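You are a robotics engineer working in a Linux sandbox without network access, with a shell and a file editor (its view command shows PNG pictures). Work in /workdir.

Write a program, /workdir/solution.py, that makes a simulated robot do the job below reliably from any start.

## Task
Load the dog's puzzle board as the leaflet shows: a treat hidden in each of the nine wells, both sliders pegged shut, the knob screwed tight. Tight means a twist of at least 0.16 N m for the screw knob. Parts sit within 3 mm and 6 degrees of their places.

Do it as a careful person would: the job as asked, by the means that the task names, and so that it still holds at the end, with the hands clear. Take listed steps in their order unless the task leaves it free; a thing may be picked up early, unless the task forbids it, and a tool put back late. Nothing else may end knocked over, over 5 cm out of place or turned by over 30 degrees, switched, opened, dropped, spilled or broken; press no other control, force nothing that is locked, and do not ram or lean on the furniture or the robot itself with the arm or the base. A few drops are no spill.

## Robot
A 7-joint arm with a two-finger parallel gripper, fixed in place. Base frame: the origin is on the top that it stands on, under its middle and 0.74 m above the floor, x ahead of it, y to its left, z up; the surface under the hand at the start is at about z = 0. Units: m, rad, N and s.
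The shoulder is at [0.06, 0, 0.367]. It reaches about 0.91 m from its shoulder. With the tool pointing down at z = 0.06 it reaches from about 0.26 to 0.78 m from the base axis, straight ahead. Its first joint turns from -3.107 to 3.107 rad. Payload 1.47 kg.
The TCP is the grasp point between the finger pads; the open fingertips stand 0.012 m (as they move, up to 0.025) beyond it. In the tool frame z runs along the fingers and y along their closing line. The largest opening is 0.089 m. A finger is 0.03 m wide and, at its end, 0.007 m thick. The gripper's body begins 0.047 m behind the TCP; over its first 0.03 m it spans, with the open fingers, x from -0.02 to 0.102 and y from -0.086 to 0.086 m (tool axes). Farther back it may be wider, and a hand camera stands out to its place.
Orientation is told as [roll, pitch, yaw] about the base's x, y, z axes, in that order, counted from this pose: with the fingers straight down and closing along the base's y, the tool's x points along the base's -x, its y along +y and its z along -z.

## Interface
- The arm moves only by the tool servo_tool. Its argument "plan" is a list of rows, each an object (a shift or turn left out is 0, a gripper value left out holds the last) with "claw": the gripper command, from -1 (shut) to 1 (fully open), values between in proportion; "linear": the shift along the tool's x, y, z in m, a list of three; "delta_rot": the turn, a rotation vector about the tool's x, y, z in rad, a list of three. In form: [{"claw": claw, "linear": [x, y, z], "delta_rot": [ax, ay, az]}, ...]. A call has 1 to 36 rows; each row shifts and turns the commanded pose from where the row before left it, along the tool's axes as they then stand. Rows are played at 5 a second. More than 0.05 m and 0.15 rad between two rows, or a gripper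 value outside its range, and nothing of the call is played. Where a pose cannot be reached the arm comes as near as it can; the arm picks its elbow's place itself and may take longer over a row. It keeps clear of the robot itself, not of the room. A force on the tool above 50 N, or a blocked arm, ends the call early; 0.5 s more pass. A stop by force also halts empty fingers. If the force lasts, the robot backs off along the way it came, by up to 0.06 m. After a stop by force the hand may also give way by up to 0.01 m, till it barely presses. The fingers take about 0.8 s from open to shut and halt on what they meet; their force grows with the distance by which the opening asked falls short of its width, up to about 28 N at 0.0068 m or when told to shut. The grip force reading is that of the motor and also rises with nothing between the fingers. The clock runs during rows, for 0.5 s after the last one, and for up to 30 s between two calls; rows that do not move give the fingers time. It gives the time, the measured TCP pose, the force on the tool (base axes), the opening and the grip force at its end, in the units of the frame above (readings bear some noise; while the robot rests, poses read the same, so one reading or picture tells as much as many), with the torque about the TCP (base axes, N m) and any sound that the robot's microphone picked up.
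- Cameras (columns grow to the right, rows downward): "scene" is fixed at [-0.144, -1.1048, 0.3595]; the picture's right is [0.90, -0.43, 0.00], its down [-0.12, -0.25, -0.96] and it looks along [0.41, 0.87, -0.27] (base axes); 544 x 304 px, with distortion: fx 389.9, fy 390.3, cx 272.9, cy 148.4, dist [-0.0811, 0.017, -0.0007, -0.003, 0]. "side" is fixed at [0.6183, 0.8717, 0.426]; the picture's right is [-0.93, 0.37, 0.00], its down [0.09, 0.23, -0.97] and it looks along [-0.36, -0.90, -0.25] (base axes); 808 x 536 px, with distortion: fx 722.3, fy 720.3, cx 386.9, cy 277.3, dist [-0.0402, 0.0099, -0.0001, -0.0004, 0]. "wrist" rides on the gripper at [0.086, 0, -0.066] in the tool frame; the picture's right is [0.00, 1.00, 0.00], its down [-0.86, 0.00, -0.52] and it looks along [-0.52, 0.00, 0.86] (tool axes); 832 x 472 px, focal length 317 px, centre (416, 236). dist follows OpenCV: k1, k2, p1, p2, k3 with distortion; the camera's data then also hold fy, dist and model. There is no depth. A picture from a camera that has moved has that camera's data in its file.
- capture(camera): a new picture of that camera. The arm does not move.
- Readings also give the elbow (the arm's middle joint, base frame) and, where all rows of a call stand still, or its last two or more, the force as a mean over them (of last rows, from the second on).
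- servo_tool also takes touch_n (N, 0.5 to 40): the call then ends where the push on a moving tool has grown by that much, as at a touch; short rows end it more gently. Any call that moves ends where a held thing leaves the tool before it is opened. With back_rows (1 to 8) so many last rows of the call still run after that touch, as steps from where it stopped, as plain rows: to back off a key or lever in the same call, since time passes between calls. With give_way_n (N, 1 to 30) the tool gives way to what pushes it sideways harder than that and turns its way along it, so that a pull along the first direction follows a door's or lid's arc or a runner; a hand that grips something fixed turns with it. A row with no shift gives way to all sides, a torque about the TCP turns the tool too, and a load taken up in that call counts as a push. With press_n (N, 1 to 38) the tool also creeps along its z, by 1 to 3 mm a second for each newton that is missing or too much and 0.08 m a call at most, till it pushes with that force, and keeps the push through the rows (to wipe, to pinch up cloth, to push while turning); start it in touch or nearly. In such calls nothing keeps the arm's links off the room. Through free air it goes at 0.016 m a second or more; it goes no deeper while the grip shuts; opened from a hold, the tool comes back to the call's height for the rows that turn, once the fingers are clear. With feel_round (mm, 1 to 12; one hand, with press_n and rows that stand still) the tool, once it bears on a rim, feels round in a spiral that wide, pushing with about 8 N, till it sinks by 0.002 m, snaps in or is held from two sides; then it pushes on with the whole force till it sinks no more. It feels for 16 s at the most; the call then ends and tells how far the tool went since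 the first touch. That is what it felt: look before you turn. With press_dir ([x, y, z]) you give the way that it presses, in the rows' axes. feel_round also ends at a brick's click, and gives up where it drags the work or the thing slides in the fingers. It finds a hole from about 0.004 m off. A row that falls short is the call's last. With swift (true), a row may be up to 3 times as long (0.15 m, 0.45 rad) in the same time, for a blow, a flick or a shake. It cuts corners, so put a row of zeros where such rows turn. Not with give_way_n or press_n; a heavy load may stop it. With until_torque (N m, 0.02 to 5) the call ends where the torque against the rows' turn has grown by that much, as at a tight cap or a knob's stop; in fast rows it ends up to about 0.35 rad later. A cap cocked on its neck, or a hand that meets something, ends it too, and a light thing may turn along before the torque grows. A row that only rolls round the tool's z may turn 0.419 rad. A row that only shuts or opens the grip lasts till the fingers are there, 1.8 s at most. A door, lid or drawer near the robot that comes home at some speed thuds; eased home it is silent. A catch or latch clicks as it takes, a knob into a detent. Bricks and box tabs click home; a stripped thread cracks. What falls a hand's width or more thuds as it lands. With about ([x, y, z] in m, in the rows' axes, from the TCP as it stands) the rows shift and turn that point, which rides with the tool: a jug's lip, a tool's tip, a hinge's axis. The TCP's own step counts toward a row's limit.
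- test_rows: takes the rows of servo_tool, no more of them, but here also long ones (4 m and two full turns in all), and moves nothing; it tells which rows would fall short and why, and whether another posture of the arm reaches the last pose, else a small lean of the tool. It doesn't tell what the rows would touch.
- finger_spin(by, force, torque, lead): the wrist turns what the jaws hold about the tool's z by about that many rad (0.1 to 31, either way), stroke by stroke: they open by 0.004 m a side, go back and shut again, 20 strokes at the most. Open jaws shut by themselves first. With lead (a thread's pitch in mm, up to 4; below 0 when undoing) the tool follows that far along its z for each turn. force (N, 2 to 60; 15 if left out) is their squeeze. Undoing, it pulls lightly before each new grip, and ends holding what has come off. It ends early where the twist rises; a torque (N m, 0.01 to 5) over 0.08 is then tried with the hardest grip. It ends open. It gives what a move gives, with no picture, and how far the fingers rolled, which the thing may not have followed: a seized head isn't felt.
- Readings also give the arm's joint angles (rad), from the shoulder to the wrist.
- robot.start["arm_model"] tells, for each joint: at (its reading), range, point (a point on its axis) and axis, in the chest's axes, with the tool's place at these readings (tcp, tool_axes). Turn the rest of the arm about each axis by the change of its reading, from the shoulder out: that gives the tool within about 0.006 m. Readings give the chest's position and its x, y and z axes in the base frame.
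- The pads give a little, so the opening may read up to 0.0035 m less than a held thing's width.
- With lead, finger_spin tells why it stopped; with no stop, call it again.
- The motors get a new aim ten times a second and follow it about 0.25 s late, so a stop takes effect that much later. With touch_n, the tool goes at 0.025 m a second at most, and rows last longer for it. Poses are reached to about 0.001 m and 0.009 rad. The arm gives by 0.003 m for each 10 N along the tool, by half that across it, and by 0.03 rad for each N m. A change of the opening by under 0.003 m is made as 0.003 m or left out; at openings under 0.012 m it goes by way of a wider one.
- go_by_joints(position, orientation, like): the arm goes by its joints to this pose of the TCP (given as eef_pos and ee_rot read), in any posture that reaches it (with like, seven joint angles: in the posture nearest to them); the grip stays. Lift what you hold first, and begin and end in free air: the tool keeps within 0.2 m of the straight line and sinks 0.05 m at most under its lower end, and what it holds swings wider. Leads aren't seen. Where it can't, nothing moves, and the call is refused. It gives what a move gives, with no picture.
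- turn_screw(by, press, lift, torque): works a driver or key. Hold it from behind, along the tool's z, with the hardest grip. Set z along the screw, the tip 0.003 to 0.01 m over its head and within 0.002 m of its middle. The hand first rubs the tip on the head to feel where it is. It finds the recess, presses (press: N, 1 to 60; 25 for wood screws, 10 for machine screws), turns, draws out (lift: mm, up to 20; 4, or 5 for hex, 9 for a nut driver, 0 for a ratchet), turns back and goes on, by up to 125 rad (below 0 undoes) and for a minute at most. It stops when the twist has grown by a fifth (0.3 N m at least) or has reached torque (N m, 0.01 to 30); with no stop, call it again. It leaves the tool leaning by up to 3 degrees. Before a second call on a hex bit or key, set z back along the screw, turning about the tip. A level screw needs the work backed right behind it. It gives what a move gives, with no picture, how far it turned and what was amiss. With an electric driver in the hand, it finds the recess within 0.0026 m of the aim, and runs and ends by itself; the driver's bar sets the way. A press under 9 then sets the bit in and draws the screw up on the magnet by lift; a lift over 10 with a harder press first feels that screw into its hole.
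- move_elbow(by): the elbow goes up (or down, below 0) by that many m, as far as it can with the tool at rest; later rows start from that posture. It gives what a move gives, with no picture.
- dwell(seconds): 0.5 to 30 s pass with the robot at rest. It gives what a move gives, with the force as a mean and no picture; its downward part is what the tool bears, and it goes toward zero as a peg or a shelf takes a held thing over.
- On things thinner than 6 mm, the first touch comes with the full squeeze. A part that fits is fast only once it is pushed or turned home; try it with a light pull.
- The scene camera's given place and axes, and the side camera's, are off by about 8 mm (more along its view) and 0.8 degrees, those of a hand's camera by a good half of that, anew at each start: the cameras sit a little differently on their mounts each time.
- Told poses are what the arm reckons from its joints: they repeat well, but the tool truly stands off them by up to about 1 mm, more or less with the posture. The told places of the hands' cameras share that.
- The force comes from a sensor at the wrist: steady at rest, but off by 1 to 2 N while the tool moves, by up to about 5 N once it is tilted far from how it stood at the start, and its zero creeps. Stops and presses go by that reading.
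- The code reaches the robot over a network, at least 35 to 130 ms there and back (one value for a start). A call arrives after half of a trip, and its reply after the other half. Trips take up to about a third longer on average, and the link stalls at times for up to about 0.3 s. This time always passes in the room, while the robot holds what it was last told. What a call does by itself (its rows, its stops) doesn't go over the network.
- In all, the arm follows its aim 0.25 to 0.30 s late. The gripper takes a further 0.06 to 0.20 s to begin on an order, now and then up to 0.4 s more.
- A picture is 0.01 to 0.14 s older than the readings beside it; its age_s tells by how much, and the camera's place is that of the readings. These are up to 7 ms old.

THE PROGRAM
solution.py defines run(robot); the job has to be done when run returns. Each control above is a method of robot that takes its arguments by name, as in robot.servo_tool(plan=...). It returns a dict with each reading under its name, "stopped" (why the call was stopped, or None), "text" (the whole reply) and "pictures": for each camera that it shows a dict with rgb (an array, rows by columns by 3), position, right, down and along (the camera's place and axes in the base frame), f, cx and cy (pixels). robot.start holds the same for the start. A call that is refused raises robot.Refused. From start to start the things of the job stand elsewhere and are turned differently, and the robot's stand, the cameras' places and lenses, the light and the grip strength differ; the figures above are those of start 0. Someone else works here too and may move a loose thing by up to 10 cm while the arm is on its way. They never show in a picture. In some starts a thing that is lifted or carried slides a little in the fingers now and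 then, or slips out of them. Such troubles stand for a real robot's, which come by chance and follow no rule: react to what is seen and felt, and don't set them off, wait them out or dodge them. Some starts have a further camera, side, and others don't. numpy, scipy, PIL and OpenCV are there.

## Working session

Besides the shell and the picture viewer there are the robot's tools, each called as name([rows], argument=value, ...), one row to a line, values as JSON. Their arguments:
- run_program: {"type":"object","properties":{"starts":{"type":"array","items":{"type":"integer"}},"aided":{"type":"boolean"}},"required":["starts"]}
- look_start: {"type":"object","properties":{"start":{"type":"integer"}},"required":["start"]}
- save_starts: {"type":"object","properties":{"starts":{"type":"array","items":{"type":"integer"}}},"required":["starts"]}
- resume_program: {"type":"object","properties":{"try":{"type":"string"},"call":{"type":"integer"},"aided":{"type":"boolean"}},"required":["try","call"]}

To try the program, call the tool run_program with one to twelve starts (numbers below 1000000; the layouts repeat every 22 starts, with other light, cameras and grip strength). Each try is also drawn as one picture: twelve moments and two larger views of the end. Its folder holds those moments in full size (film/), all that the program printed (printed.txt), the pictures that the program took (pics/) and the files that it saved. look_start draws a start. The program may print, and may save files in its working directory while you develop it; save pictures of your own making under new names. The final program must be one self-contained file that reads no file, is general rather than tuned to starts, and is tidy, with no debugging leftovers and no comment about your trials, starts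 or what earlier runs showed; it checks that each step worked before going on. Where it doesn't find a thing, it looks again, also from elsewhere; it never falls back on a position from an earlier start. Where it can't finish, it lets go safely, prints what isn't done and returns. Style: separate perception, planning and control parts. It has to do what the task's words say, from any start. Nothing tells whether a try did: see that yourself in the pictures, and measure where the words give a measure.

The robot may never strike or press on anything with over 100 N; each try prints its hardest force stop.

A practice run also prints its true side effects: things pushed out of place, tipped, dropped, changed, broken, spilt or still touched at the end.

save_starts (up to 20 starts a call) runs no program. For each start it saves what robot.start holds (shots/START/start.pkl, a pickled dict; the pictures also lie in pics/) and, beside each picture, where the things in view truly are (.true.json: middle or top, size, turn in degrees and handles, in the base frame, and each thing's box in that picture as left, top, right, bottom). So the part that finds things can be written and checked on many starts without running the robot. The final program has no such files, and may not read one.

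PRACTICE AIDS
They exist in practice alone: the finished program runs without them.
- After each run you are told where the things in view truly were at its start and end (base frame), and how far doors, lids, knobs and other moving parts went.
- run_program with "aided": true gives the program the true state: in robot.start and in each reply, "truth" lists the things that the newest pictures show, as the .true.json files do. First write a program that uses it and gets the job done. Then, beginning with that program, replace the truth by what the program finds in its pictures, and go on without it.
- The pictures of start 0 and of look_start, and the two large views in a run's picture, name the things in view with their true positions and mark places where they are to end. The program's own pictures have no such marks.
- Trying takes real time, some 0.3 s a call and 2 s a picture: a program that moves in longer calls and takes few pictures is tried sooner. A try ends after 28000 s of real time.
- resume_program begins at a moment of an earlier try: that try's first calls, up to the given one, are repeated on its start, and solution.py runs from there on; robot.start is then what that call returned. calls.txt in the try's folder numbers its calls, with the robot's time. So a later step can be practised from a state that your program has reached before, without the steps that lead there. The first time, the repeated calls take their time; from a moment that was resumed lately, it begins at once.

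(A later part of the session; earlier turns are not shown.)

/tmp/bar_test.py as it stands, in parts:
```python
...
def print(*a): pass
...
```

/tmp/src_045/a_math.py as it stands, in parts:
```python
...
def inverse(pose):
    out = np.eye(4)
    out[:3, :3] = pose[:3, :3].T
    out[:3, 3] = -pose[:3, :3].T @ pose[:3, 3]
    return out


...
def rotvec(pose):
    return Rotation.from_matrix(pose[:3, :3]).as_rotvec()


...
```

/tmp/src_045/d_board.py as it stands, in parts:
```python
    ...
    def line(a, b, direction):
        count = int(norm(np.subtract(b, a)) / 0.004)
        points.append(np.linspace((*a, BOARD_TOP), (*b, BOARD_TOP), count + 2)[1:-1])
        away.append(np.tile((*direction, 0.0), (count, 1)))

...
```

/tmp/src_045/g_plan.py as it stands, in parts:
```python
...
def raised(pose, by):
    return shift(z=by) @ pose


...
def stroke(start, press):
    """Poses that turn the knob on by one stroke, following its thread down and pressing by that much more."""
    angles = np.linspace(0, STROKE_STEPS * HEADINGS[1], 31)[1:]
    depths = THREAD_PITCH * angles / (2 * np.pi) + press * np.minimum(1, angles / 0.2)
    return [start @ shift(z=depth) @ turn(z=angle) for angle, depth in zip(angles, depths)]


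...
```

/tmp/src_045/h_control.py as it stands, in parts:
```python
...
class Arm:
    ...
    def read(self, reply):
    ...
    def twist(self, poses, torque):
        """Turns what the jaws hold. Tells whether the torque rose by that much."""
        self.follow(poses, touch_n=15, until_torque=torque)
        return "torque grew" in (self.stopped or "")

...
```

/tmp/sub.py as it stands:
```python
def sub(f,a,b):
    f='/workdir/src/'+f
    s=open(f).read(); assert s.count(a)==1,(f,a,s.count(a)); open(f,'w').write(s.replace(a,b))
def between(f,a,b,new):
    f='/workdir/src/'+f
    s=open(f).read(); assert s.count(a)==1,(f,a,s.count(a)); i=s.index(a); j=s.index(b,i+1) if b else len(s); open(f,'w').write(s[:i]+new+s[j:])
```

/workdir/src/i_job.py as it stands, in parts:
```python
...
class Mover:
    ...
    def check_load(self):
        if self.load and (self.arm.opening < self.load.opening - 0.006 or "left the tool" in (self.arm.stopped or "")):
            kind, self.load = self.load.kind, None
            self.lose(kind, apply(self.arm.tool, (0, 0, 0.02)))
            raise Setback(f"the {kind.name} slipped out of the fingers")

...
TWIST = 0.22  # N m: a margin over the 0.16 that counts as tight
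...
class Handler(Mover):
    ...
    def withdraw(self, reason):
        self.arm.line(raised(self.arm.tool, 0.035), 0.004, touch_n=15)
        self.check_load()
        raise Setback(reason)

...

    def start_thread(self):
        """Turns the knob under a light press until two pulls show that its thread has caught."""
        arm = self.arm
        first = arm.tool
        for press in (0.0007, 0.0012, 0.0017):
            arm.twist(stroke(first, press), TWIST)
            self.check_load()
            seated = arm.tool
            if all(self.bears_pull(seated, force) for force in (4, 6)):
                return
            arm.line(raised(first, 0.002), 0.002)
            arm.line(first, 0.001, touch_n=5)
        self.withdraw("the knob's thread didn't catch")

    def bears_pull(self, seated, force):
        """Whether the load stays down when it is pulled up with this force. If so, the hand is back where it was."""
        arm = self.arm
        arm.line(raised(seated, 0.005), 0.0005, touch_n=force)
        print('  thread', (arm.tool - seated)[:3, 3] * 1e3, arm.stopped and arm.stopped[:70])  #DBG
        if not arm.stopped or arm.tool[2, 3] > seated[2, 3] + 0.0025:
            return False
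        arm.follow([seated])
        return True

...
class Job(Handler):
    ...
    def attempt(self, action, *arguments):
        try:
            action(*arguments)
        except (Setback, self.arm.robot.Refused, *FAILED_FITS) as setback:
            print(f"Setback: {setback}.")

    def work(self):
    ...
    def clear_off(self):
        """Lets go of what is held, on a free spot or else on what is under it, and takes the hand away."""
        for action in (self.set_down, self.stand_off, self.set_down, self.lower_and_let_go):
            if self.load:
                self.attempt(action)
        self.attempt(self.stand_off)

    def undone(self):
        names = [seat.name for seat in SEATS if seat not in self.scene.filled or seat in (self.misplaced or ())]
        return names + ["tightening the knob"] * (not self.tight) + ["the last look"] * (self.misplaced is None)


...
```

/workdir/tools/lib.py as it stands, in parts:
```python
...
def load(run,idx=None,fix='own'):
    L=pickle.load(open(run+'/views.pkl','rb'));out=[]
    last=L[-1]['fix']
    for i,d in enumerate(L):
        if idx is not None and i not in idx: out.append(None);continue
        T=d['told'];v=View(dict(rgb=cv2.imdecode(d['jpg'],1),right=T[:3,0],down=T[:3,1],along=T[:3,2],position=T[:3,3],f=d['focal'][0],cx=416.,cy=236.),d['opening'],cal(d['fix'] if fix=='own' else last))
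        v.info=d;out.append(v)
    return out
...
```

```bash
cd /workdir && sed -n 1,500p src/i_job.py
```

```text
# =============================================================================
# Control: moving and looking with the scene in mind
# =============================================================================

HIGH = 0.40
PARALLAX = 0.25  # the least angle between two views that place a part together


@dataclass(eq=False)
class Load:
    """The part in the hand, its pose in the tool's frame, the jaws' opening on it and the failures with it."""
    kind: Kind
    held: np.ndarray
    opening: float
    misses: int = 0
    bumped: bool = False


class Mover:
    """Gets the hand about without touching anything, and keeps the scene up to date."""

    def __init__(self, robot):
        self.arm = Arm(robot)
        self.scene = Scene()
        self.load = self.lost = None
        self.vain_searches = 0
        self.stuck = False  # the latest journey didn't get to its goal

    def balls(self, opening=None):
        balls = [hand_balls(self.arm.opening)] + ([] if opening is None else [hand_balls(opening)])
        return np.vstack(balls + ([load_balls(self.load.kind, self.load.held)] if self.load else []))

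    def room_at(self, poses):
        return clearances(np.array(poses), self.balls(), self.scene.obstacles()).min()

    def travel(self, goal, opening=None, slack=0.5):
        """Goes to a pose by a clear way. Tells whether there was one. A bad posture may get worse by slack."""
        arm, obstacles = self.arm, self.scene.obstacles()
        limit = max(TOO_AWKWARD, arm.joints.awkwardness(arm.posture, obstacles) + slack)
        way, self.stuck = self.best_way(goal, opening, limit), True
        if way is None:
            return False
        while way:
            self.ease_posture(way[:LOOKAHEAD])
            _, length, cost = arm.joints.leg(arm.posture, way, obstacles)
            if cost > limit:
                raise Setback("the arm can't go on from this posture")
            self.go_along(way[:length], opening)
            way = way[length:]
        self.stuck = False
        self.ease_posture()
        return True

    def best_way(self, goal, opening, limit):
        """The first clear way on which the arm stands easily, else a more awkward one within the limit, or None."""
        arm, obstacles, others = self.arm, self.scene.obstacles(), []
        for way in itertools.islice(routes(arm.tool, goal, self.balls(opening), obstacles), 0, 20, 2):
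            cost = arm.joints.rehearse(arm.posture, way, obstacles)
            if cost < 0.6 and arm.can_follow(way):
                return way
            if 0.6 <= cost < limit:
                others.append((cost + 0.1 * len(others), way))
        return next((way for _, way in sorted(others, key=lambda other: other[0]) if arm.can_follow(way)), None)

    def go_along(self, poses, opening):
        """Follows poses through free air; an arm that is stopped on the way goes back along it."""
        arm, passed = self.arm, [self.arm.tool] + poses
        arrived, reason = arm.follow(poses, opening), arm.stopped
        self.check_load()
        if not arrived:
            reached = int(np.argmin([np.abs(pose - arm.tool).sum() for pose in passed]))
            arm.follow(passed[:max(reached, 1)][::-1])
            self.check_load()
            raise Setback(f"the arm stopped on its way ({reason})")

    def ease_posture(self, ahead=()):
        """Swings the elbow to where it suits the tool's pose and those ahead, if the hand has room to sway a little."""
        arm, room = self.arm, self.room_at([self.arm.tool])
        if room > 0.006:
            arm.swing_elbow(arm.joints.best_swing(arm.posture, ahead, self.scene.obstacles()), min(room / 2, 0.012))
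            self.check_load()

    def check_load(self):
        if self.load and (self.arm.opening < self.load.opening - 0.006 or "left the tool" in (self.arm.stopped or "")):
            kind, self.load = self.load.kind, None
            self.lose(kind, apply(self.arm.tool, (0, 0, 0.02)))
            raise Setback(f"the {kind.name} slipped out of the fingers")

    def lose(self, kind, place):
        """Notes a part that lies in an unknown way about there, to be looked for before anything else."""
        self.scene.last_seen[kind] = place * (1, 1, 0)
        self.lost = kind

    def stand_off(self):
        """Goes high up, and there takes the arm's easiest posture."""
        arm, azimuth = self.arm, polar(self.arm.tool[:3, 3])[1]
        goals = [hand_pose(from_polar(radius, azimuth + more, 0.36), azimuth + more, 0.2)
                 for more in (0, 0.3, -0.3, 0.6, -0.6) for radius in (0.42, 0.52)]
        goals = [goal for goal in goals if self.room_at([goal]) > 0.055]
        if not any(self.travel(goal, slack=4.0) for goal in goals[:4]):
            rise = straight(arm.tool, raised(arm.tool, max(0.0, 0.3 - arm.tool[2, 3])))
            if self.room_at(rise) > 0:
                arm.follow(rise, touch_n=8)
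        self.stuck = False
        for goal in sorted(goals, key=lambda goal: gap(goal, arm.tool)):
            if self.room_at(arm.joints.between(arm.posture, arm.joints.easiest(goal))) > 0.05:
                arm.change_posture(goal)
                return self.check_load()

    def observe(self):
        """Takes a picture and learns from it. Gives the picture and the board as that has it."""
        view = self.arm.look()
        self.check_load()
        if not view.calibrated:
            return view, find_board(view, self.scene.board)
        hidden = np.zeros(view.shape, bool)
        if self.load:
            held = fit_held(view, self.load.kind, self.load.held, self.load.bumped)
            self.load.held = self.load.held if held is None else held
            hidden = view.silhouette(self.load.kind.at(view.tool @ self.load.held), 6)
        board = self.scene.track_board(view, hidden)
        self.scene.notice(view, hidden)
        return view, board

    def look_at(self, target, distance, swivelled=None, lean=None, suits=lambda pose: True):
        """Observes a place, if a pose that suits allows, with the hand about so swivelled and leaning."""
        def wish(pose):
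            weight, wanted = (0.3, swivel(self.arm.tool)) if swivelled is None else (3, swivelled)
            return weight * abs(swivel(pose) - wanted) + (0 if lean is None else 6 * abs(hand_angles(pose)[1] - lean))

        opening = None if self.load else FULL_OPENING
        poses = viewpoints(np.asarray(target, float), distance, self.balls(opening), self.scene.obstacles(), wish)
        for pose in list(filter(suits, poses))[:4]:
            if self.travel(pose, opening):
                return self.observe()
        return None, None

    def search_board(self):
        """Looks down from high up, first at the start and then from farther along the table."""
        arm = self.arm
        radius, azimuth = polar(arm.tool[:3, 3])
        radius = np.clip(radius, 0.44, 0.48)
        arm.line(raised(arm.tool, max(0.0, HIGH - arm.tool[2, 3])), opening=FULL_OPENING)
        arm.change_posture(hand_pose(from_polar(radius, azimuth, HIGH), azimuth, 0.3))
        views, left = [], [azimuth + 0.4 * k for k in (1, -1, 2, -2, 3, -3, 4, -4)]
        while True:
            views.append(arm.look())
            arm.calibration = rough_balance(views[-1])
            views[-1].correct(arm.calibration)
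            board = find_board(views[-1])
            if board is not None:
                return levelled(board), views
            table = find_table(views)[0]
            inward = [a for a in left
                      if abs(a) < 2.4 and polygon_distance(from_polar(radius, a, 0)[None, :2], table) < -0.12]
            if not inward:
                raise Setback("the board isn't in sight")
            left.remove(inward[0])
            self.travel(hand_pose(from_polar(radius, inward[0], HIGH), inward[0], 0.3))

    def overview(self):
        """High views of the board and of the table beyond both its ends, each with the board as it has it."""
        spots = [apply(self.scene.board, (x, 0.06, 0)) for x in (-0.27, 0.02, 0.33)]
        spots.sort(key=lambda spot: polar(spot)[1])
        if norm(spots[0] - self.arm.tool[:3, 3]) > norm(spots[-1] - self.arm.tool[:3, 3]):
            spots.reverse()
        for spot in spots:
            radius, azimuth = polar(spot)
            lean = float(np.interp(radius, (0.25, 0.55), (0.2, 0.5)))
            pose = hand_pose(from_polar(np.clip(radius + 0.06, 0.44, 0.60), azimuth, HIGH), azimuth, lean)
            view, board = self.observe() if self.travel(pose) else self.look_at(spot, 0.4)
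            if view is not None:
                yield view, board

    def survey(self):
        """Finds the board, the room's fixtures, the camera's calibration and the loose parts."""
        arm, scene = self.arm, self.scene
        scene.board, first = self.search_board()
        scene.map_room(first)
        seen = list(self.overview())
        scene.board = next((levelled(board) for _, board in seen[::-1] if board is not None), scene.board)
        scene.map_room(first + [view for view, _ in seen])
        for swivelled, distance in ((-1.7, 0.23), (0.0, 0.20), (1.7, 0.23)):
            seen.append(self.look_at(apply(scene.board, (0, 0.03, BOARD_TOP)), distance, swivelled, 0.0))
        sightings = [(view, board) for view, board in seen if board is not None]
        if len(sightings) < 4:
            raise Setback("the board wasn't seen from enough sides")
        calibration, board, errors = calibrate(sightings)
        print('calibrated', calibration.mount[:3, 3] * 1e3, calibration.gains, errors * 1e3)  #DBG
        distances = np.array([norm(view.eye - board[:3, 3]) for view, _ in sightings])
        if (errors > np.maximum(0.0035, 0.012 * distances)).any():
            raise Setback("the board didn't stay in one place")
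        arm.calibration, scene.board = calibration, board
        for view in first:
            view.correct(calibration)
        for view in (view for view, _ in seen if view is not None):
            view.correct(calibration)
            scene.notice(view, view.fingers)
        for side in (1, -1):
            places = [t.pose[:3, 3] for t in scene.loose if side * apply(inverse(board), t.pose[:3, 3])[0] > 0]
            self.look_at(np.mean(places, axis=0) if places else apply(board, (0.3 * side, 0, 0)), 0.3, lean=0.0)
        print('loose', [len(scene.parts(k)) for k in KINDS])  #DBG

    def refind_board(self):
        """Looks for a board that isn't where it was, from higher up and from several sides."""
        for distance, swivelled in ((0.3, None), (0.38, 0.0), (0.38, 1.2), (0.38, -1.2)):
            if self.look_at(self.scene.board[:3, 3], distance, swivelled)[1] is not None:
                return
        raise Setback("the board isn't in sight")

    def search(self, kind):
        """Looks for one more part of a kind: first where one went missing, then all over the table."""
        scene = self.scene
        origin, known, tried = scene.last_seen.get(kind, scene.board[:3, 3]), list(scene.loose), []

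        def nearest_first(places):
            return sorted(places, key=lambda place: norm(place - origin))

        spots = nearest_first(spot for spot in scene.table_points(0.2, 0.0) if 0.15 < polar(spot)[0] < 0.9)
        for spot, swivelled in [(origin, None), (origin, 1.2), (origin, -1.2)] + [(spot, None) for spot in spots]:
            view, board = self.look_at(spot, 0.28, swivelled)
            if view is None:
                continue
            for seat in SEATS:
                if seat.kind is kind and seat not in scene.filled and scene.shows_entered(view, board, seat):
                    return scene.filled.append(seat)
            known = [thing for thing in scene.loose if thing in known or thing.kind is not kind]
            places = [thing.pose[:3, 3] for thing in scene.parts(kind) if thing not in known]
            places += nearest_first(place for _, place in scene.unexplained(view, kind, scene.loose))
            for place in places:
                if all(norm(place - other) > 0.025 for other in tried):
                    tried.append(place)
                    if self.examine(kind, place, known):
                        return
            if any(thing not in known for thing in scene.parts(kind)):
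                return
        self.vain_searches += 1
        raise Setback(f"no {kind.name} is in sight")

    def examine(self, kind, place, known):
        """Looks at a place from several sides to learn how the part there lies. Tells whether one does."""
        scene, sights, masks = self.scene, [], []

        def from_new_side(pose):
            ray = unit((pose @ CAMERA_MOUNT)[:3, 3] - place)
            return all(ray @ unit(view.eye - place) < np.cos(PARALLAX) for view, _ in sights)

        for aim, distance, swivelled in close_looks(place, np.copysign(1.4, swivel(self.arm.tool))):
            view, _ = self.look_at(aim, distance, swivelled, -0.1, from_new_side)
            found = [] if view is None else scene.unexplained(view, kind, known)
            found = [patch for patch in found if norm(patch[1] - place) < 0.04]
            if found:
                masks.append(min(found, key=lambda patch: norm(patch[1] - place))[0])
                sights.append((view, (scene.explained(view, kind, known) | other_colours(view, kind)) & ~masks[-1]))
            elif view is not None and not masks and distance > 0.2:
                return False
            if len(sights) == 3:
                break
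        if len(sights) < 2:
            return False
        pose = fit_stray(kind, sights, masks, scene.ground(carved=True))
        if pose is None:
            return False
        scene.loose = [t for t in scene.loose if t in known or gap(t.pose, pose) > 0.04]
        seat = scene.seat_at(kind, pose)
        if seat is not None:
            scene.filled.append(seat)
            return True
        stands = tilt_of(pose) == 0 and pose[2, 3] < 0.002 + TRAY_FLOOR * (kind is TREAT)
        scene.loose.append(Thing(kind, pose, sights[-1][0], stray=not stands))
        return True

    def views_of(self, seat):
        """Pictures of a seat, each with the board as it has it: one from here, then more from other sides."""
        yield self.observe()
        for swivelled, lean in ((0.0, 0.3), (1.3, 0.1), (-1.3, 0.1), (0.0, -0.3)):
            yield self.look_at(apply(self.scene.board, (seat.x, seat.y, BOARD_TOP)), 0.2, swivelled, lean)

    def confirm(self, seat):
        """Whether one of the pictures of a seat shows its part in its place."""
        return any(self.scene.shows_filled(view, board, seat) for view, board in self.views_of(seat))


# =============================================================================
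# Control: taking and putting
# =============================================================================

TWIST = 0.22  # N m: a margin over the 0.16 that counts as tight
MISSES_IN_ONE_GRIP = 2  # after these a part is set down and taken anew
STROKES = 60  # at most; 24 whole ones take the knob down its thread


class Handler(Mover):
    def hover(self, grips):
        """Brings the open hand over the first of these grips that the arm gets to. Gives that grip, or None."""
        return next((grip for grip in grips[:6] if self.travel(grip.tool(HOVER), grip.width + JAW_PLAY)), None)

    def take(self, grips):
        """Takes a loose thing by one of these grips. Tells whether there was a way to one."""
        grip = self.hover(grips)
        if grip is None:
            return False
        thing = grip.thing
        self.sight(thing)
        if not grip.has_room(self.scene.obstacles(thing, carved=True)):
            raise Setback(f"something is in the way at the {thing.kind.name}")
        self.close_on(grip)
        if thing.stray and not self.ease_out(grip):
            self.back_off(grip, f"the {thing.kind.name} doesn't come free")
        self.scene.loose.remove(thing)
        self.arm.line(shift(*(grip.back * HOVER)) @ self.arm.tool, 0.02)
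        self.check_load()
        return True

    def sight(self, thing):
        """Measures the thing under the hand anew."""
        expected, name = thing.pose, thing.kind.name
        view, _ = self.observe()
        if thing.seen_in is not view:
            for swivelled, lean in ((0.8, 0.3), (-0.8, -0.2)):
                view, _ = self.look_at(expected[:3, 3], 0.2, swivelled, lean)
                if thing.seen_in is view or thing not in self.scene.loose:
                    break
            thing.misses += 1
            if thing in self.scene.loose and thing.seen_in is not view:
                self.scene.forget(thing)
            raise Setback(f"the {name} wasn't seen where it had been")
        print('  take', thing.pose[:3, 3], 'off', round(gap(expected, thing.pose) * 1e3, 1), round(np.degrees(norm(rotvec(inverse(expected) @ thing.pose)))), 'swivel/lean', round(swivel(view.tool), 2), round(hand_angles(view.tool)[1], 2), self.arm.reply['joint angles'])  #DBG
        if gap(expected, thing.pose) > 0.006 or norm(rotvec(inverse(expected) @ thing.pose)) > 0.2:
            raise Setback(f"the {name} lies otherwise than it seemed")

    def close_on(self, grip):
        """Comes down on a thing from above its grip and shuts the jaws on it."""
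        arm, kind = self.arm, grip.thing.kind
        arm.line(grip.tool(kind.height - kind.tips + 0.008), 0.02)
        arm.line(grip.tool(), 0.003, touch_n=6)
        if (arm.tool - grip.tool())[:3, 3] @ grip.back > 0.003:
            self.back_off(grip, f"the fingers met something at the {kind.name}")
        arm.jaws(0.0)
        offset = (inverse(arm.tool) @ grip.tool())[:3, 3]
        print('  gripped', arm.opening, arm.reply['grip_force'], offset * 1e3)  #DBG
        if not -0.0055 < arm.opening - grip.width < 0.002:
            self.back_off(grip, f"the jaws didn't close on the {kind.name}")
        self.load = Load(kind, shift(offset[0], 0, offset[2]) @ inverse(squared(kind, grip.pose)), arm.opening)

    def ease_out(self, grip):
        """Draws a gripped thing gently out of where it lies. Tells whether it came; if not, it is back there."""
        start = self.arm.tool
        if self.arm.line(shift(*(grip.back * 0.012)) @ start, 0.003, touch_n=8):
            return True
        self.arm.line(start, 0.003, touch_n=8)
        return False

    def back_off(self, grip, reason):
        self.load = None
        grip.thing.misses += 1
        grip.thing.failed.append(grip.pose)
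        self.arm.jaws(grip.width + JAW_PLAY)
        self.arm.line(shift(*(grip.back * HOVER)) @ self.arm.tool, 0.02)
        raise Setback(reason)

    def let_go(self, back=UP, play=0.010):
        arm = self.arm
        opening, self.load = self.load.opening + play, None
        arm.jaws(opening)
        arm.line(shift(*(unit(back + 0.3 * UP) * (HOVER + 0.005))) @ arm.tool, 0.02)

    def lower_and_let_go(self):
        self.arm.line(raised(self.arm.tool, -self.arm.tool[2, 3]), 0.003, touch_n=4)
        self.let_go(-self.arm.tool[:3, 2])

    def set_down(self):
        """Sets the load down on a free spot of the table, as upright as the grip allows."""
        arm, scene, load = self.arm, self.scene, self.load
        tool, points = standing_pose(load.kind, load.held), scene.bare_points(0.075)
        places = resting_places(points, tool, arm.tool, self.balls(), scene.obstacles()) if len(points) else []
        place = next((place for place in places[:6] if self.travel(raised(place, 0.03))), None)
        if place is None:
            raise Setback(f"no way to set the {load.kind.name} down")
        self.observe()
        arm.line(raised(place, 0.012), 0.02)
        arm.line(raised(place, -0.008), 0.002, touch_n=3)
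        self.check_load()
        pose = arm.tool @ load.held
        print('  set down', pose[:3, 3], round(np.degrees(tilt_of(pose))), 'lean', hand_angles(arm.tool)[1], (arm.tool - place)[2, 3] * 1e3)  #DBG
        self.let_go(-arm.tool[:3, 2])
        if tilt_of(pose) < 0.1:
            scene.loose.append(Thing(load.kind, levelled(pose)))
        else:
            self.lose(load.kind, pose[:3, 3])

    def aim_at(self, seat, load):
        """Hovers over the seat and measures the board and the load. Gives the part's pose over the seat, at z = 0."""
        scene, board, refound = self.scene, self.scene.board, False
        height = shift(z=max(seat.rim, RAIL_TOP) + 0.014)
        for _ in range(5):
            yaw = best_turn(seat, board, load.held, load.opening, scene.obstacles())
            if yaw is None or not self.travel(board @ seat.entry(0) @ turn(z=yaw) @ height @ inverse(load.held)):
                raise Setback(f"no way to the place of the {seat.name}")
            view, board = self.observe()
            if board is None and not refound:
                self.refind_board()
                board, refound = scene.board, True
                continue
            board = scene.board if board is None else board
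            print('  aim', board[:3, 3], round(np.degrees(yaw_of(board)), 2), 'swivel', round(swivel(view.tool), 2), self.arm.reply['joint angles'])  #DBG
            entry = board @ seat.entry(0) @ turn(z=yaw)
            error = inverse(entry @ height) @ view.tool @ load.held
            if norm(error[:3, 3]) < 0.007 and norm(rotvec(error)) < 0.06:
                return board, entry
        raise Setback(f"the {seat.name} won't come over its place")

    def put(self, seat):
        """Brings the load into its seat and lets go of it there."""
        load = self.load
        board, entry = self.aim_at(seat, load)
        if seat.kind is KNOB and (norm(load.held[:2, 3]) > 0.0016 or tilt_of(turn(x=np.pi) @ load.held) > 0.05):
            load.misses = MISSES_IN_ONE_GRIP
            raise Setback("the knob sits off the hand's axis")
        grip = inverse(board @ seat.entry(0)) @ entry @ inverse(load.held)
        if dips_in(seat, grip, load.opening):
            self.insert(seat, entry, seat.rim - DIP)
            return self.let_go(play=DIP_PLAY)
        if seat.kind is TREAT:
            self.hold_over(entry @ shift(z=release_height(seat, board, grip, load.opening)) @ inverse(load.held))
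        else:
            self.insert(seat, entry, seat.floor + THREAD_LENGTH * (seat.kind is KNOB))
        if seat.slide:
            self.slide_shut(seat, board)
        if seat.kind is KNOB:
            self.start_thread()
        self.let_go()

    def hold_over(self, goal):
        """Brings a treat down to where it is let fall into its well."""
        arm = self.arm
        arm.settle(raised(goal, 0.006))
        arm.line(goal, 0.003, touch_n=4)
        self.check_load()
        print('  down', (arm.tool - goal)[:3, 3] * 1e3, bool(arm.stopped))  #DBG
        if arm.tool[2, 3] > goal[2, 3] + 0.003:
            self.withdraw("the treat met the rim of its well")

    def withdraw(self, reason):
        self.arm.line(raised(self.arm.tool, 0.035), 0.004, touch_n=15)
        self.check_load()
        raise Setback(reason)

    def insert(self, seat, entry, bottom):
        """Lowers the load into its seat; where it meets the rim, looks at it and tries a little aside."""
        arm, load, aimed = self.arm, self.load, self.load.held
        for probe in probes(seat, 0.0011 * load.misses):
            over, goal = (entry @ probe @ shift(z=z) @ inverse(load.held) for z in (seat.rim + 0.005, bottom))
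            arm.settle(over)
            if self.push_home(goal, seat.rim - bottom):
                return
            load.bumped = True
            if not arm.line(raised(arm.tool, over[2, 3] + 0.003 - arm.tool[2, 3]), 0.002, touch_n=12):
                break
            self.observe()
            if norm(rotvec(inverse(aimed) @ load.held)) > 0.06:
                break
        self.withdraw(f"the {seat.name} didn't go in")

    def push_home(self, goal, depth):
        """Goes down to the goal, so far under a rim. A part that is past the rim and rubs is pushed on harder.

        One that stops firmly a little early, well past the rim, hangs lower in the fingers than it seemed and is home.
        """
        arm, aim, enough = self.arm, goal, min(0.0016, depth / 4)
        for step, force in ((0.002, 6), (0.001, 9), (0.001, 11), (0.001, 11), (0.001, 11)):
            arm.line(raised(aim, -0.001), step, touch_n=force)
            self.check_load()
            print('  down', (arm.tool - goal)[:3, 3] * 1e3, bool(arm.stopped), arm.force)  #DBG
            left = arm.tool[2, 3] - goal[2, 3]
            if left < enough or force > 6 and left > depth - 0.003:
                break
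            aim = raised(arm.tool, -left)
        return left < np.clip(depth - 0.0045, enough, 0.005)

    def slide_shut(self, seat, board):
        """Runs a slider along its channel, just off the floor, to its place under the rails."""
        arm, along = self.arm, board[:3, 1]

        def left():
            return (board @ seat.home() - arm.tool @ self.load.held)[:3, 3] @ along

        floor = arm.tool[2, 3]
        for lift in (0.0006, 0.0006, 0.0, 0.001, -0.001, 0.0):
            begin = raised(arm.tool, floor + lift - arm.tool[2, 3])
            arm.follow(straight(begin, shift(*(along * left())) @ begin, 0.004), touch_n=8)
            self.check_load()
            print('  slide', round(left() * 1e3, 1), arm.force, bool(arm.stopped))  #DBG
            if abs(left()) < (0.002 if arm.stopped else 0.001):
                return
        arm.line(shift(*(along * (left() + seat.slide))) @ arm.tool, 0.004, touch_n=12)
        self.withdraw("the slider didn't run shut")
```

```bash
cd /workdir && sed -n 608,900p src/i_job.py; grep -n "def stroke" -A16 src/g_plan.py; cat tools/devtail.py; cat tools/tr.sh
```

```text
    def make_way(self, thing):
        """For a thing that no grip gets at: first takes a new look at it, the next time takes a neighbour away."""
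        scene = self.scene
        thing.misses += 1
        neighbours = sorted((t for t in scene.loose if t is not thing and gap(t.pose, thing.pose) < 0.11),
                            key=lambda t: gap(t.pose, thing.pose))
        for other in neighbours[:3] if thing.misses % 2 == 0 else ():
            if self.take(regrips_for(other, scene.obstacles(other, carved=True))):
                return
        self.stand_off()
        self.look_at(thing.pose[:3, 3], 0.24)
        raise Setback(f"no way to a {thing.kind.name}")

    def fill(self, seat):
        """One attempt to fill a seat, or a step toward that."""
        scene = self.scene
        if self.load and (self.load.misses >= MISSES_IN_ONE_GRIP or self.load.kind is not seat.kind):
            self.set_down()
        if self.lost or not (self.load or scene.parts(seat.kind)):
            kind, self.lost = self.lost or seat.kind, None
            return self.search(kind)
        if not self.load:
            self.fetch(seat)
        if not self.load:
            return
        self.load.misses += 1
        self.put(seat)
        scene.filled.append(seat)
        if seat.kind not in (SLIDER, KNOB):
            self.check(seat)

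    def trim(self, seat):
        """Sees whether a slider is right at its place; one that has stayed short is run on by its handle."""
        scene = self.scene
        sightings = ((board, scene.seated(view, board, seat)) for view, board in self.views_of(seat))
        board, pose = next((sighting for sighting in sightings if sighting[1] is not None), (None, None))
        allowed = min(0.0015 + 0.0005 * self.trims[seat], 0.0025)
        if pose is not None and abs((inverse(board @ seat.home()) @ pose)[1, 3]) < allowed:
            return self.shut.append(seat)
        self.strike_off(seat)
        grip = None if pose is None else self.hover(grips_for(Thing(SLIDER, pose), seat, board, scene.obstacles()))
        if grip is None:
            raise Setback("the slider isn't in its place")
        self.trims[seat] += 1
        self.close_on(grip)
        self.slide_shut(seat, board)
        self.let_go()
        scene.filled.append(seat)
        self.lost = None

    def tighten(self):
        tight = self.screw_down()
        if tight is None:
            self.strike_off(KNOB_SEAT)
        if not tight:
            raise Setback("the knob didn't get tight")
        self.tight = True

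    def check(self, seat):
        if not self.confirm(seat):
            self.strike_off(seat)
            raise Setback(f"the {seat.name} isn't in its place")

    def strike_off(self, seat):
        self.scene.filled.remove(seat)
        self.lose(seat.kind, apply(self.scene.board, (seat.x, seat.y, 0)))

    def inspect(self):
        """Looks the loaded board over. A cover or a peg that isn't in its place is struck off, to be put in anew."""
        scene = self.scene
        doubtful = [seat for seat in scene.filled if seat.kind is not TREAT]
        for swivelled in (0.0, 1.5):
            if doubtful:
                view, board = self.look_at(scene.board[:3, 3] + BOARD_TOP * UP, 0.24, swivelled)
                doubtful = [seat for seat in doubtful if not scene.shows_filled(view, board, seat)]
        for seat in doubtful:
            if seat.kind in (CUP, BLOCK, PEG):
                self.check(seat)
        locked = [seat for seat in doubtful if seat.kind not in (CUP, BLOCK, PEG)]
        self.misplaced = [seat for seat in locked if not self.confirm(seat)]

    def next_step(self):
        """The next step in the leaflet's order, as a method and its arguments."""
        if self.arm.calibration.mount is None:
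            return (self.survey,)
        for seat in SEATS:
            if seat not in self.scene.filled:
                return self.fill, seat
            if seat.slide and seat not in self.shut:
                return self.trim, seat
            if seat is KNOB_SEAT and not self.tight:
                return (self.tighten,)
        return (self.inspect,)

    def attempt(self, action, *arguments):
        try:
            action(*arguments)
        except (Setback, self.arm.robot.Refused, *FAILED_FITS) as setback:
            print(f"Setback: {setback}.")

    def work(self):
        attempts = Counter()
        while self.misplaced is None:
            step = self.next_step()
            attempts[step] += 1
            if attempts[step] > ATTEMPTS or self.vain_searches > VAIN_SEARCHES:
                return
            print(step[0].__name__, *[(s.name, s.x) for s in step[1:]])  #DBG
            self.attempt(*step)
            self.attempt(self.ease_posture)
            if self.stuck or self.arm.joints.awkwardness(self.arm.posture, self.scene.obstacles()) > 3:
                self.attempt(self.stand_off)

    def clear_off(self):
        """Lets go of what is held, on a free spot or else on what is under it, and takes the hand away."""
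        for action in (self.set_down, self.stand_off, self.set_down, self.lower_and_let_go):
            if self.load:
                self.attempt(action)
        self.attempt(self.stand_off)

    def undone(self):
        names = [seat.name for seat in SEATS if seat not in self.scene.filled or seat in (self.misplaced or ())]
        return names + ["tightening the knob"] * (not self.tight) + ["the last look"] * (self.misplaced is None)


def run(robot):
    job = Job(robot)
    job.work()
    job.clear_off()
    print(f"Not done: {', '.join(job.undone())}." if job.undone() else "Done: the board is loaded.")
216:def stroke(start, press):
217-    """Poses that turn the knob on by one stroke, following its thread down and pressing by that much more."""
218-    angles = np.linspace(0, STROKE_STEPS * HEADINGS[1], 31)[1:]
219-    depths = THREAD_PITCH * angles / (2 * np.pi) + press * np.minimum(1, angles / 0.2)
220-    return [start @ shift(z=depth) @ turn(z=angle) for angle, depth in zip(angles, depths)]
221-
222-
223-def probes(seat, radius):
224-    """Small shifts and turns of a part with which to feel for its opening, the likeliest first."""
225-    offsets = np.vstack([np.zeros((1, 3)), ring(radius, 0, 6)[[0, 3, 1, 4, 2, 5]]])
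226-    return [flat_pose(*offset, yaw * seat.keyed) for offset, yaw in zip(offsets, itertools.cycle((0, 0.012, -0.012)))]
227-
228-
229-# =============================================================================
230-# Planning: the arm's posture
231-# =============================================================================
232-


# ---- development only ----
import pickle as _pickle, time as _time, traceback as _tb, os as _os, builtins as _b
np.set_printoptions(suppress=True, linewidth=200, precision=3)
_run = run
_LOG, _JOB, _STATES, _RESUME, _HOOK, _MOVES = [], [], {}, [], [], []
_look = Arm.look
def _logged_look(self):
    v = _look(self)
    c = self.calibration
    _LOG.append(dict(told=v.told, fix=c and (c.mount, c.gains), opening=self.opening, focal=v.focal, jpg=cv2.imencode('.png', v.rgb)[1], clock=self.reply['clock'], call=self.robot.n, truth=self.robot.truth,
                     board=getattr(_JOB[0].scene, 'board', None) if _JOB else None, state=_state()))
    return v
Arm.look = _logged_look
def _state():
    if not _JOB: return None
    j = _JOB[0]; s = j.scene; c = j.arm.calibration
    return dict(shut=[SEATS.index(x) for x in j.shut], tight=j.tight, lost=j.lost and KINDS.index(j.lost) + 1, fix=c and (c.mount, c.gains), bias=j.arm.bias, board=s.board, leaflet=s.leaflet, wall=s.wall and s.wall.pose, table=s.table, filled=[SEATS.index(x) for x in s.filled],
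                loose=[(KINDS.index(t.kind), t.pose, t.misses, t.stray, t.sightings) for t in s.loose], last={KINDS.index(k): p for k, p in s.last_seen.items()},
                load=j.load and (KINDS.index(j.load.kind), j.load.held, j.load.opening), over=[(v.rgb, v.told, v.focal, v.opening) for v in s.overviews])
def _restore(j, d):
    s = j.scene; j.arm.calibration = Calibration(*d['fix']); j.arm.bias = d['bias']; j.arm.read(j.arm.reply)
    s.board, s.leaflet, s.table = d['board'], d['leaflet'], d['table']
    s.wall = None if d['wall'] is None else Prism(d['wall'], 3.0, 0.5, 0.0, 2.0)
    s.filled = [SEATS[i] for i in d['filled']]; s.loose = [Thing(KINDS[k], p, None, *m) for k, p, *m in d['loose']]
    s.last_seen = {KINDS[k]: p for k, p in d['last'].items()}
    j.shut = [SEATS[i] for i in d.get('shut', [k for k in d['filled'] if k in (9, 10)])]
    j.tight = d.get('tight', len(d['filled']) > 15); j.lost = d['lost'] and KINDS[d['lost'] - 1]
    j.load = d['load'] and Load(KINDS[d['load'][0]], *d['load'][1:])
    s.overviews = [View(dict(rgb=r, right=T[:3, 0], down=T[:3, 1], along=T[:3, 2], position=T[:3, 3], f=f[0], cx=416., cy=236.), o, j.arm.calibration) for r, T, f, o in d['over']]
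_init = Job.__init__
def _logged_init(self, robot):
    _init(self, robot); _JOB.append(self)
    if robot.start['clock'] > 0:
        here = np.array(robot.start['eef_pos'])
        for r in _RESUME:
            S = _pickle.load(open(f'/workdir/runs/{r}/states.pkl', 'rb'))
            hit = [d for d in S.values() if abs(d['clock'] - robot.start['clock']) < 0.3 and norm(d['eef'] - here) < 0.002]
            if hit: _restore(self, hit[-1]); break
        else: raise RuntimeError('no state to resume')
Job.__init__ = _logged_init
class _Spy:
    def __init__(s, r):
        s.r = r; s.start = r.start; s.Refused = r.Refused; s.n = 0; s.f = open('trace.txt', 'w'); s.truth = None; s.last = r.start
    def __getattr__(s, name):
        def call(**k):
            if _JOB: _STATES[s.n] = dict(_state(), clock=s.last['clock'], eef=np.array(s.last['eef_pos']))
            for h in _HOOK: h(s, name, k)
            s.n += 1; before = s.last
            try: r = getattr(s.r, name)(**k)
            except s.r.Refused as e:
                s.f.write(f'{s.n} {name} REFUSED {e}\n'); s.f.flush(); raise
            s.truth = r.get('truth')
            if name in ('servo_tool', 'go_by_joints'): _MOVES.append(dict(n=s.n, name=name, k=k, q0=before['joint angles'], q1=r['joint angles'], t=r['clock'] - before['clock'], stopped=r['stopped'], p0=(before['eef_pos'], before['ee_rot']), p1=(r['eef_pos'], r['ee_rot'])))
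            if 'eef_pos' in r: s.last = r
            a = {x: (len(y) if x == 'plan' else y) for x, y in k.items() if x != 'press_dir'}
            if 'plan' in k and 'claw' in k['plan'][0]: a['claw'] = round(k['plan'][0]['claw'], 2)
            t = ' | '.join(l for l in r['text'].split('\n') if not l.startswith(('chest', 'elbow', 'joints allow')))
            s.f.write(f"{s.n} {name} {a} -> {'pic %d %s' % (len(_LOG), r.get('opening')) if name == 'capture' else t}\n"); s.f.flush()
            return r
        return call
if _os.path.exists('/workdir/dev.py'): exec(open('/workdir/dev.py').read())
def run(robot):
    spy = _Spy(robot); t0 = _time.time(); c0 = _time.process_time(); shown = []
    lf = open('log.txt', 'w')
    def p(*a):
        line = f'[{spy.n} p{len(_LOG) - 1}] ' + ' '.join(map(str, a))
        lf.write(line + '\n'); lf.flush(); spy.f.write('### ' + line + '\n')
        if str(a[0]).startswith(('SETBACK', 'Setback', 'Not done', 'Done', 'Stopped')):
            shown.append(1)
            if len(shown) < 9 or 'one' in str(a[0])[:8]: _b.print(line[:110])
    globals()['print'] = p
    try: _run(spy)
    except Exception: _b.print(_tb.format_exc()[-900:])
    finally:
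        _pickle.dump(_LOG, open('views.pkl', 'wb')); _pickle.dump(_STATES, open('states.pkl', 'wb')); _pickle.dump((_MOVES, {k: robot.start.get(k) for k in ('arm_model', 'chest position')}), open('moves.pkl', 'wb'))
        if 'hardest press' in spy.last['text']: _b.print('ARM PRESSED', spy.last['text'].split('hardest press')[1][:50])
        _b.print('real', round(_time.time() - t0), 'cpu', round(_time.process_time() - c0))
#!/bin/bash
# tr.sh run from to [width]
awk -v a=$2 -v b=$3 '{n=$1; if ($1=="###") n=substr($2,2); if (n+0>=a && n+0<=b) print}' /workdir/runs/$1/trace.txt | sed -e 's/ | grip_force: [0-9.]*//; s/eef_pos/p/; s/contact_force/F/; s/wrist_torque/T/; s/joint angles/J/; s/; the commanded.*//; s/servo_tool //; s/ | mean force: [^|]*|/ |/; s/clock: [0-9.]* | //; s/ | stops so far[^|]*//; s/ee_rot/r/; s/opening/o/; s/, /,/g; s/the force on the tool changed by as much as was asked/touch/' | cut -c1-${4:-330}
```

```bash
cd /workdir && tools/tr.sh 046_start2041 388 408 300; echo; grep -n "^###.*thread" -B2 runs/045_start2001/trace.txt | cut -c1-260 | head -20; ls runs | tail -30
```

```text
388 go_by_joints {'position': [0.26199010433581843,-0.11032206277779012,0.10394645237227401],'orientation': [0.006999999999999895,-0.0009999999999998899,-2.974],'like': [0.277389849672911,-0.26934807758482676,-1.0329546713187236,3.039749475475118,-0.7944708374922778,0.3345507416627345,-0.14299545553
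389 go_by_joints {'position': [0.26199010433581843,-0.11032206277779012,0.10394645237227401],'orientation': [0.006999999999999895,-0.0009999999999998899,-2.974],'like': [0.3469913240768364,-0.2965009929011742,-1.1230862286471879,3.030815838197673,-0.8683288647279715,0.36018073709702986,-0.0928166580
390 {'plan': 2} -> p: [0.2466,-0.0748,0.1054] | r: [-0.004,0.0,-2.782] | F: [0.0,0.2,0.5] | T: [-0.01,0.01,0.02] | o: 0.0293 | J: [0.243,-0.407,-0.997,3.122,-0.951,0.417,-0.164]
391 go_by_joints {'position': [0.24619010433581842,-0.07462206277779013,0.10534645237227401],'orientation': [-0.0040000000000000036,0.0,-2.7819999999999996],'like': [0.30770681833505215,-0.4418770418348347,-1.0852519644824206,3.1124016969743704,-1.024408368931181,0.4550679679759945,-0.11648500270171
392 capture {'camera': 'wrist'} -> pic 62 None
### [392 p62]    held knob 0.0 0.85 [-0.556 -0.318  0.309] [-0.051 -0.029  0.035]
### [392 p62]   aim [ 0.251 -0.075 -0.   ] -84.28 swivel 0.74 [0.272,-0.426,-1.04,3.121,-0.99,0.435,-0.141]
393 {'plan': 2} -> p: [0.2467,-0.0767,0.0969] | r: [0.004,-0.002,-2.782] | F: [0.0,0.7,0.7] | T: [-0.09,0.0,0.02] | o: 0.0293 | J: [0.307,-0.319,-1.066,3.11,-1.002,0.337,-0.122]
394 {'plan': 1} -> p: [0.2474,-0.0754,0.0969] | r: [0.004,-0.002,-2.782] | F: [0.1,0.7,0.6] | T: [-0.09,0.02,0.02] | o: 0.0293 | J: [0.314,-0.318,-1.065,3.11,-0.997,0.335,-0.119]
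395 {'plan': 1} -> p: [0.2475,-0.0755,0.0969] | r: [-0.005,0.002,-2.782] | F: [0.0,0.5,0.6] | T: [-0.06,0.0,0.02] | o: 0.0293 | J: [0.321,-0.321,-1.079,3.108,-0.981,0.337,-0.14]
396 {'plan': 7,'touch_n': 6} -> p: [0.2458,-0.0757,0.0864] | r: [0.002,-0.002,-2.774] | F: [-5.7,0.7,8.9] | T: [0.02,0.14,0.03] | o: 0.0293 | J: [0.368,-0.194,-1.107,3.107,-0.976,0.213,-0.134] | stopped in row 7: touch
### [396 p62]   down [-1.296  0.23   0.124] True [-5.7  0.7  8.9]
397 {'plan': 30,'touch_n': 15,'until_torque': 0.22} -> p: [0.2455,-0.0753,0.0858] | r: [0.0,-0.002,-2.779] | F: [1.9,1.5,-9.1] | T: [-0.13,-0.1,-0.01] | o: 0.0293 | J: [0.37,-0.187,-1.107,3.108,-0.967,0.206,-0.136] | stopped in row 2: touch
398 {'plan': 12,'touch_n': 4} -> p: [0.2449,-0.0754,0.0855] | r: [0.0,-0.002,-2.779] | F: [-8.8,2.1,21.7] | T: [0.0,0.18,0.06] | o: 0.0293 | J: [0.37,-0.183,-1.108,3.108,-0.969,0.201,-0.136] | stopped in row 1: touch
### [398 p62]   thread [-0.6 -0.1 -0.3] stopped in row 1: the force on the tool changed by as much as was aske
399 {'plan': 1} -> p: [0.245,-0.0751,0.0853] | r: [0.0,-0.003,-2.779] | F: [0.3,2.2,-11.6] | T: [-0.16,-0.05,0.04] | o: 0.0289 | J: [0.374,-0.182,-1.108,3.108,-0.963,0.201,-0.138]
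400 {'plan': 13,'touch_n': 6} -> p: [0.2451,-0.0753,0.0838] | r: [0.002,0.0,-2.78] | F: [-2.1,3.1,12.8] | T: [0.03,0.02,-0.02] | o: 0.0289 | J: [0.382,-0.159,-1.115,3.108,-0.956,0.176,-0.14] | stopped in row 1: touch
### [400 p62]   thread [-0.4  0.  -2. ] stopped in row 1: the force on the tool changed by as much as was aske
401 {'plan': 1} -> p: [0.2456,-0.0752,0.0852] | r: [0.0,-0.004,-2.771] | F: [-4.5,2.1,0.6] | T: [-0.07,0.14,0.03] | o: 0.0289 | J: [0.38,-0.178,-1.112,3.108,-0.956,0.197,-0.147]
402 {'plan': 1,'claw': -0.12} -> p: [0.2469,-0.0758,0.0866] | r: [-0.002,-0.004,-2.771] | F: [0.2,0.7,0.9] | T: [-0.1,0.04,0.02] | o: 0.0391 | J: [0.38,-0.192,-1.11,3.105,-0.951,0.215,-0.152]
403 {'plan': 4} -> p: [0.2463,-0.0756,0.1371] | r: [-0.002,-0.002,-2.771] | F: [0.4,0.9,1.0] | T: [-0.12,0.05,0.02] | o: 0.0391 | J: [0.185,-0.712,-0.916,3.126,-0.901,0.723,-0.204]
404 go_by_joints {'position': [0.24600744265552893,-0.07533556827481946,0.1371189349979773],'orientation': [-0.0020000000000000018,-0.0020000000000000018,-2.771],'like': [0.29931043793176426,-0.81498635765844,-1.0716567485218038,3.107505485637653,-1.0431894874166279,0.8330582235245505,-0.11142193698
### [404 p62] tighten
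405 test_rows {'plan': 2} -> every row is in reach
406 {'plan': 2} -> p: [0.2474,-0.0757,0.1073] | r: [-0.002,0.002,-2.78] | F: [-0.4,0.7,0.6] | T: [-0.09,-0.07,0.02] | o: 0.0391 | J: [0.293,-0.452,-1.066,3.114,-1.012,0.464,-0.127]
407 capture {'camera': 'wrist'} -> pic 63 None
### [407 p63]   aim [ 0.249 -0.074 -0.   ] -85.69 swivel 0.74 [0.293,-0.452,-1.066,3.114,-1.012,0.464,-0.127]
408 {'plan': 1,'claw': -0.02} -> p: [0.2469,-0.0756,0.1071] | r: [-0.002,0.002,-2.78] | F: [0.2,0.4,0.8] | T: [-0.05,0.03,0.02] | o: 0.0431 | J: [0.29,-0.452,-1.066,3.114,-1.014,0.463,-0.127]

044_start2020
044_start2021
044_start2031
045_start2011
045_start2013
045_start2018
045_start2031
045_start2032
045_start2033
045_start2034
045_start2035
045_start2036
045_start2037
045_start2038
045_start2039
046_start2040
046_start2041
046_start2042
046_start2043
046_start2044
046_start2045
046_start2046
046_start2047
046_start2048
046_start2049
046_start2050
046_start2051
047_start2041
048_start2041
049_start2041grep: runs/045_start2001/trace.txt: No such file or directory
```

```bash
cd /workdir && for r in runs/04[456]_start*; do echo -n "$(basename $r) "; grep -B1 -m1 " thread " $r/log.txt | head -1 | cut -c1-100 | tr '\n' ' '; grep -B6 -m1 " thread " $r/log.txt | grep "held knob" | tail -1 | cut -d'[' -f3 | tr '\n' ' ' ; grep -c "didn't get tight" $r/log.txt; done; cat /tmp/sub.py; grep -n "KNOB_SEAT\|THREAD_LENGTH" src/b_models.py
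```

```text
044_start2011 [319 p56]   down [-0.383 -0.037  0.213] False [-1.  -0.6  2.5] -0.629 -0.14   0.478]  0
044_start2012 [338 p54]   down [-0.372  0.068  0.619] True [ 1.4  0.6 -1.2] -0.437  0.089  0.503]  1
044_start2013 [433 p81]   down [-0.853  0.287  0.179] True [-0.7 -0.1  0.9] -0.198  0.264  0.676]  0
044_start2014 [304 p55]   down [-0.196  0.738  0.257] True [ 0.   0.2 -1.1] -0.923  0.173  1.599]  0
044_start2015 [337 p55]   down [-0.979 -0.108  0.711] True [-1.3 -0.5  0.2] -0.083 -0.047  0.072]  2
044_start2016 [329 p57]   down [-0.202  0.376  0.457] True [-0.1  0.3  0.5] -0.749  0.022  0.674]  0
044_start2017 [315 p53]   down [-0.901  0.046 -0.629] True [-0.2  0.5  0.1] -0.356  0.29   0.146]  0
044_start2018 0
044_start2019 [343 p54]   down [-0.562  0.473  0.262] True [-3.6 -0.8  3.1] -0.471  0.037  0.444]  1
044_start2020 [328 p55]   down [-0.773  0.374 -0.46 ] True [-2.4  0.3  1. ] -0.717  0.168  0.193]  0
044_start2021 [324 p55]   down [-1.216  0.181  0.196] True [-0.4  0.3 -0.3] -0.812  0.18   0.354]  0
044_start2031 [337 p57]   down [ 0.167 -0.474  0.105] True [ 0.7 -0.1 -0.1] -0.046  0.383  1.362]  0
045_start2011 [306 p52]   down [ 0.239 -0.024 -0.159] True [ 0.7 -0.4  0.1] -0.491  0.911  1.558]  0
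045_start2013 [355 p63]   down [-0.402  0.325 -0.149] True [-0.6  0.4  1.5] -0.508  0.068  0.469]  3
045_start2018 [339 p57]   down [-0.186  0.319  0.521] True [-0.7 -0.2  0.6] -0.282  0.195  0.285]  0
045_start2031 [336 p58]   down [-0.401 -0.246  0.309] False [-1.6  3.3  3. ] -0.209 -0.409  0.636]  0
045_start2032 [329 p55]   down [-0.23   0.286  0.335] True [-0.3  0.2  0.5] -0.601  0.402  0.549]  2
045_start2033 [303 p53]   down [-0.23  -0.203  0.667] True [-0.4 -0.4  0.8] 0
045_start2034 [332 p54]   down [-0.962  0.252  0.572] True [ 0.5  0.6 -1.2] -0.361  0.163  0.611]  0
045_start2035 [328 p54]   down [-0.342 -0.115  0.148] True [ 0.1  0.2 -1.1] -0.554 -0.112  0.292]  1
045_start2036 [295 p52]   down [-0.291  0.357  0.221] True [-0.6 -0.3  0.5] -0.596 -0.313  0.502]  0
045_start2037 [357 p56]   down [-0.261  0.115  0.256] True [-1.2  0.5  0.5] -0.444  0.029  0.448]  0
045_start2038 [322 p55]   down [-0.129 -0.006  0.25 ] False [-0.2  0.1  3. ] -0.478 -0.026  0.235]  0
045_start2039 [325 p53]   down [-0.666  0.368  0.222] True [ 0.5 -0.3 -0.8] -0.462  0.397  0.535]  0
046_start2040 [314 p52]   down [-0.459 -0.463  0.018] False [-1.   0.9  2.6] -0.662 -0.077  0.173]  0
046_start2041 [396 p62]   down [-1.296  0.23   0.124] True [-5.7  0.7  8.9] -0.556 -0.318  0.309]  1
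046_start2042 [324 p54]   down [-0.244  0.34   0.386] True [-0.2  0.3  0.3] -0.334 -0.025  0.489]  0
046_start2043 [331 p56]   down [0.095 0.027 0.466] True [ 0.  -0.8  1.2] -1.046  0.397  0.509]  0
046_start2044 [346 p56]   down [-1.062  0.464  0.122] True [-1.1 -1.5 -0.8] -0.649 -0.032 -0.025]  4
046_start2045 [384 p70]   down [-0.266  0.061  0.466] True [ 0.2 -0.2  0.2] 0.234 0.42  0.665]  0
046_start2046 [356 p59]   down [-0.093  0.157  0.295] True [-0.1 -1.2 -2.5] -0.481  0.412  0.623]  0
046_start2047 [301 p53]   down [-0.608 -0.437  0.947] True [ 0.6  0.1 -1.3] -0.637  0.085  0.547]  0
046_start2048 [337 p56]   down [-0.271  0.322  0.056] True [-0.2  0.1  0.4] -0.776 -0.004  0.342]  0
046_start2049 [352 p59]   down [0.156 0.652 0.343] True [-0.2  0.   0.9] -0.277 -0.257  0.589]  0
046_start2050 [322 p53]   down [-0.26   0.112  0.625] True [-0.4 -0.2  1.6] -0.17  -0.055  0.501]  0
046_start2051 [328 p53]   down [-0.003  0.165  0.784] True [0.1 0.2 1.5] -0.057 -0.038  0.677]  0
def sub(f,a,b):
    f='/workdir/src/'+f
    s=open(f).read(); assert s.count(a)==1,(f,a,s.count(a)); open(f,'w').write(s.replace(a,b))
def between(f,a,b,new):
    f='/workdir/src/'+f
    s=open(f).read(); assert s.count(a)==1,(f,a,s.count(a)); i=s.index(a); j=s.index(b,i+1) if b else len(s); open(f,'w').write(s[:i]+new+s[j:])
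42:THREAD_LENGTH, THREAD_PITCH = 0.0075, 0.00125
192:KNOB_SEAT = next(seat for seat in SEATS if seat.kind is KNOB)
```

```bash
cd /workdir && python3 - <<'E'
exec(open('/tmp/sub.py').read())
between('i_job.py','    def start_thread(self):','    def bears_pull','''    def start_thread(self):
        """Turns the knob under a light press until two pulls show that its thread has caught.

        One that jams before it has turned would bear the pulls, too; it is lifted off its post, to be put on anew.
        """
        arm = self.arm
        first = arm.tool
        for press in (0.0007, 0.0012, 0.0017):
            arm.twist(stroke(first, press), TWIST)
            self.check_load()
            seated = arm.tool
            if rotvec(inverse(first) @ seated)[2] < CATCHING_TURN:
                arm.line(raised(first, 0.006), 0.002)
                break
            if all(self.bears_pull(seated, force) for force in (4, 6)):
                return
            arm.line(raised(first, 0.002), 0.002)
            arm.line(first, 0.001, touch_n=5)
        self.withdraw("the knob's thread didn't catch")

''')
sub('i_job.py','STROKES = 60 ','CATCHING_TURN = 1.2  # rad: the least by which the knob has to turn for its thread to hold\nSTROKES = 60 ')
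E
cat > dev.py <<'E'
_RESUME=['046_start2041']
def _run(robot):
    job=Job(robot)
    job.load.misses=1
    job.attempt(job.start_thread)
    job.work(); job.clear_off()
    print(f"Not done: {', '.join(job.undone())}." if job.undone() else "Done: the board is loaded.")
E
tools/build.sh; grep -n "STROKE_STEPS\b" src/*.py | head -3; grep -n "^HEADINGS" src/*.py
```

```text
2722 solution.py
src/g_plan.py:10:STROKE_STEPS = 6  # of HEADINGS, in one stroke on the knob
src/g_plan.py:218:    angles = np.linspace(0, STROKE_STEPS * HEADINGS[1], 31)[1:]
src/g_plan.py:462:        return np.max([np.roll(costs, step) for step in range(STROKE_STEPS + 1)], axis=0)
src/a_math.py:25:HEADINGS = np.arange(24) * np.pi / 12
```

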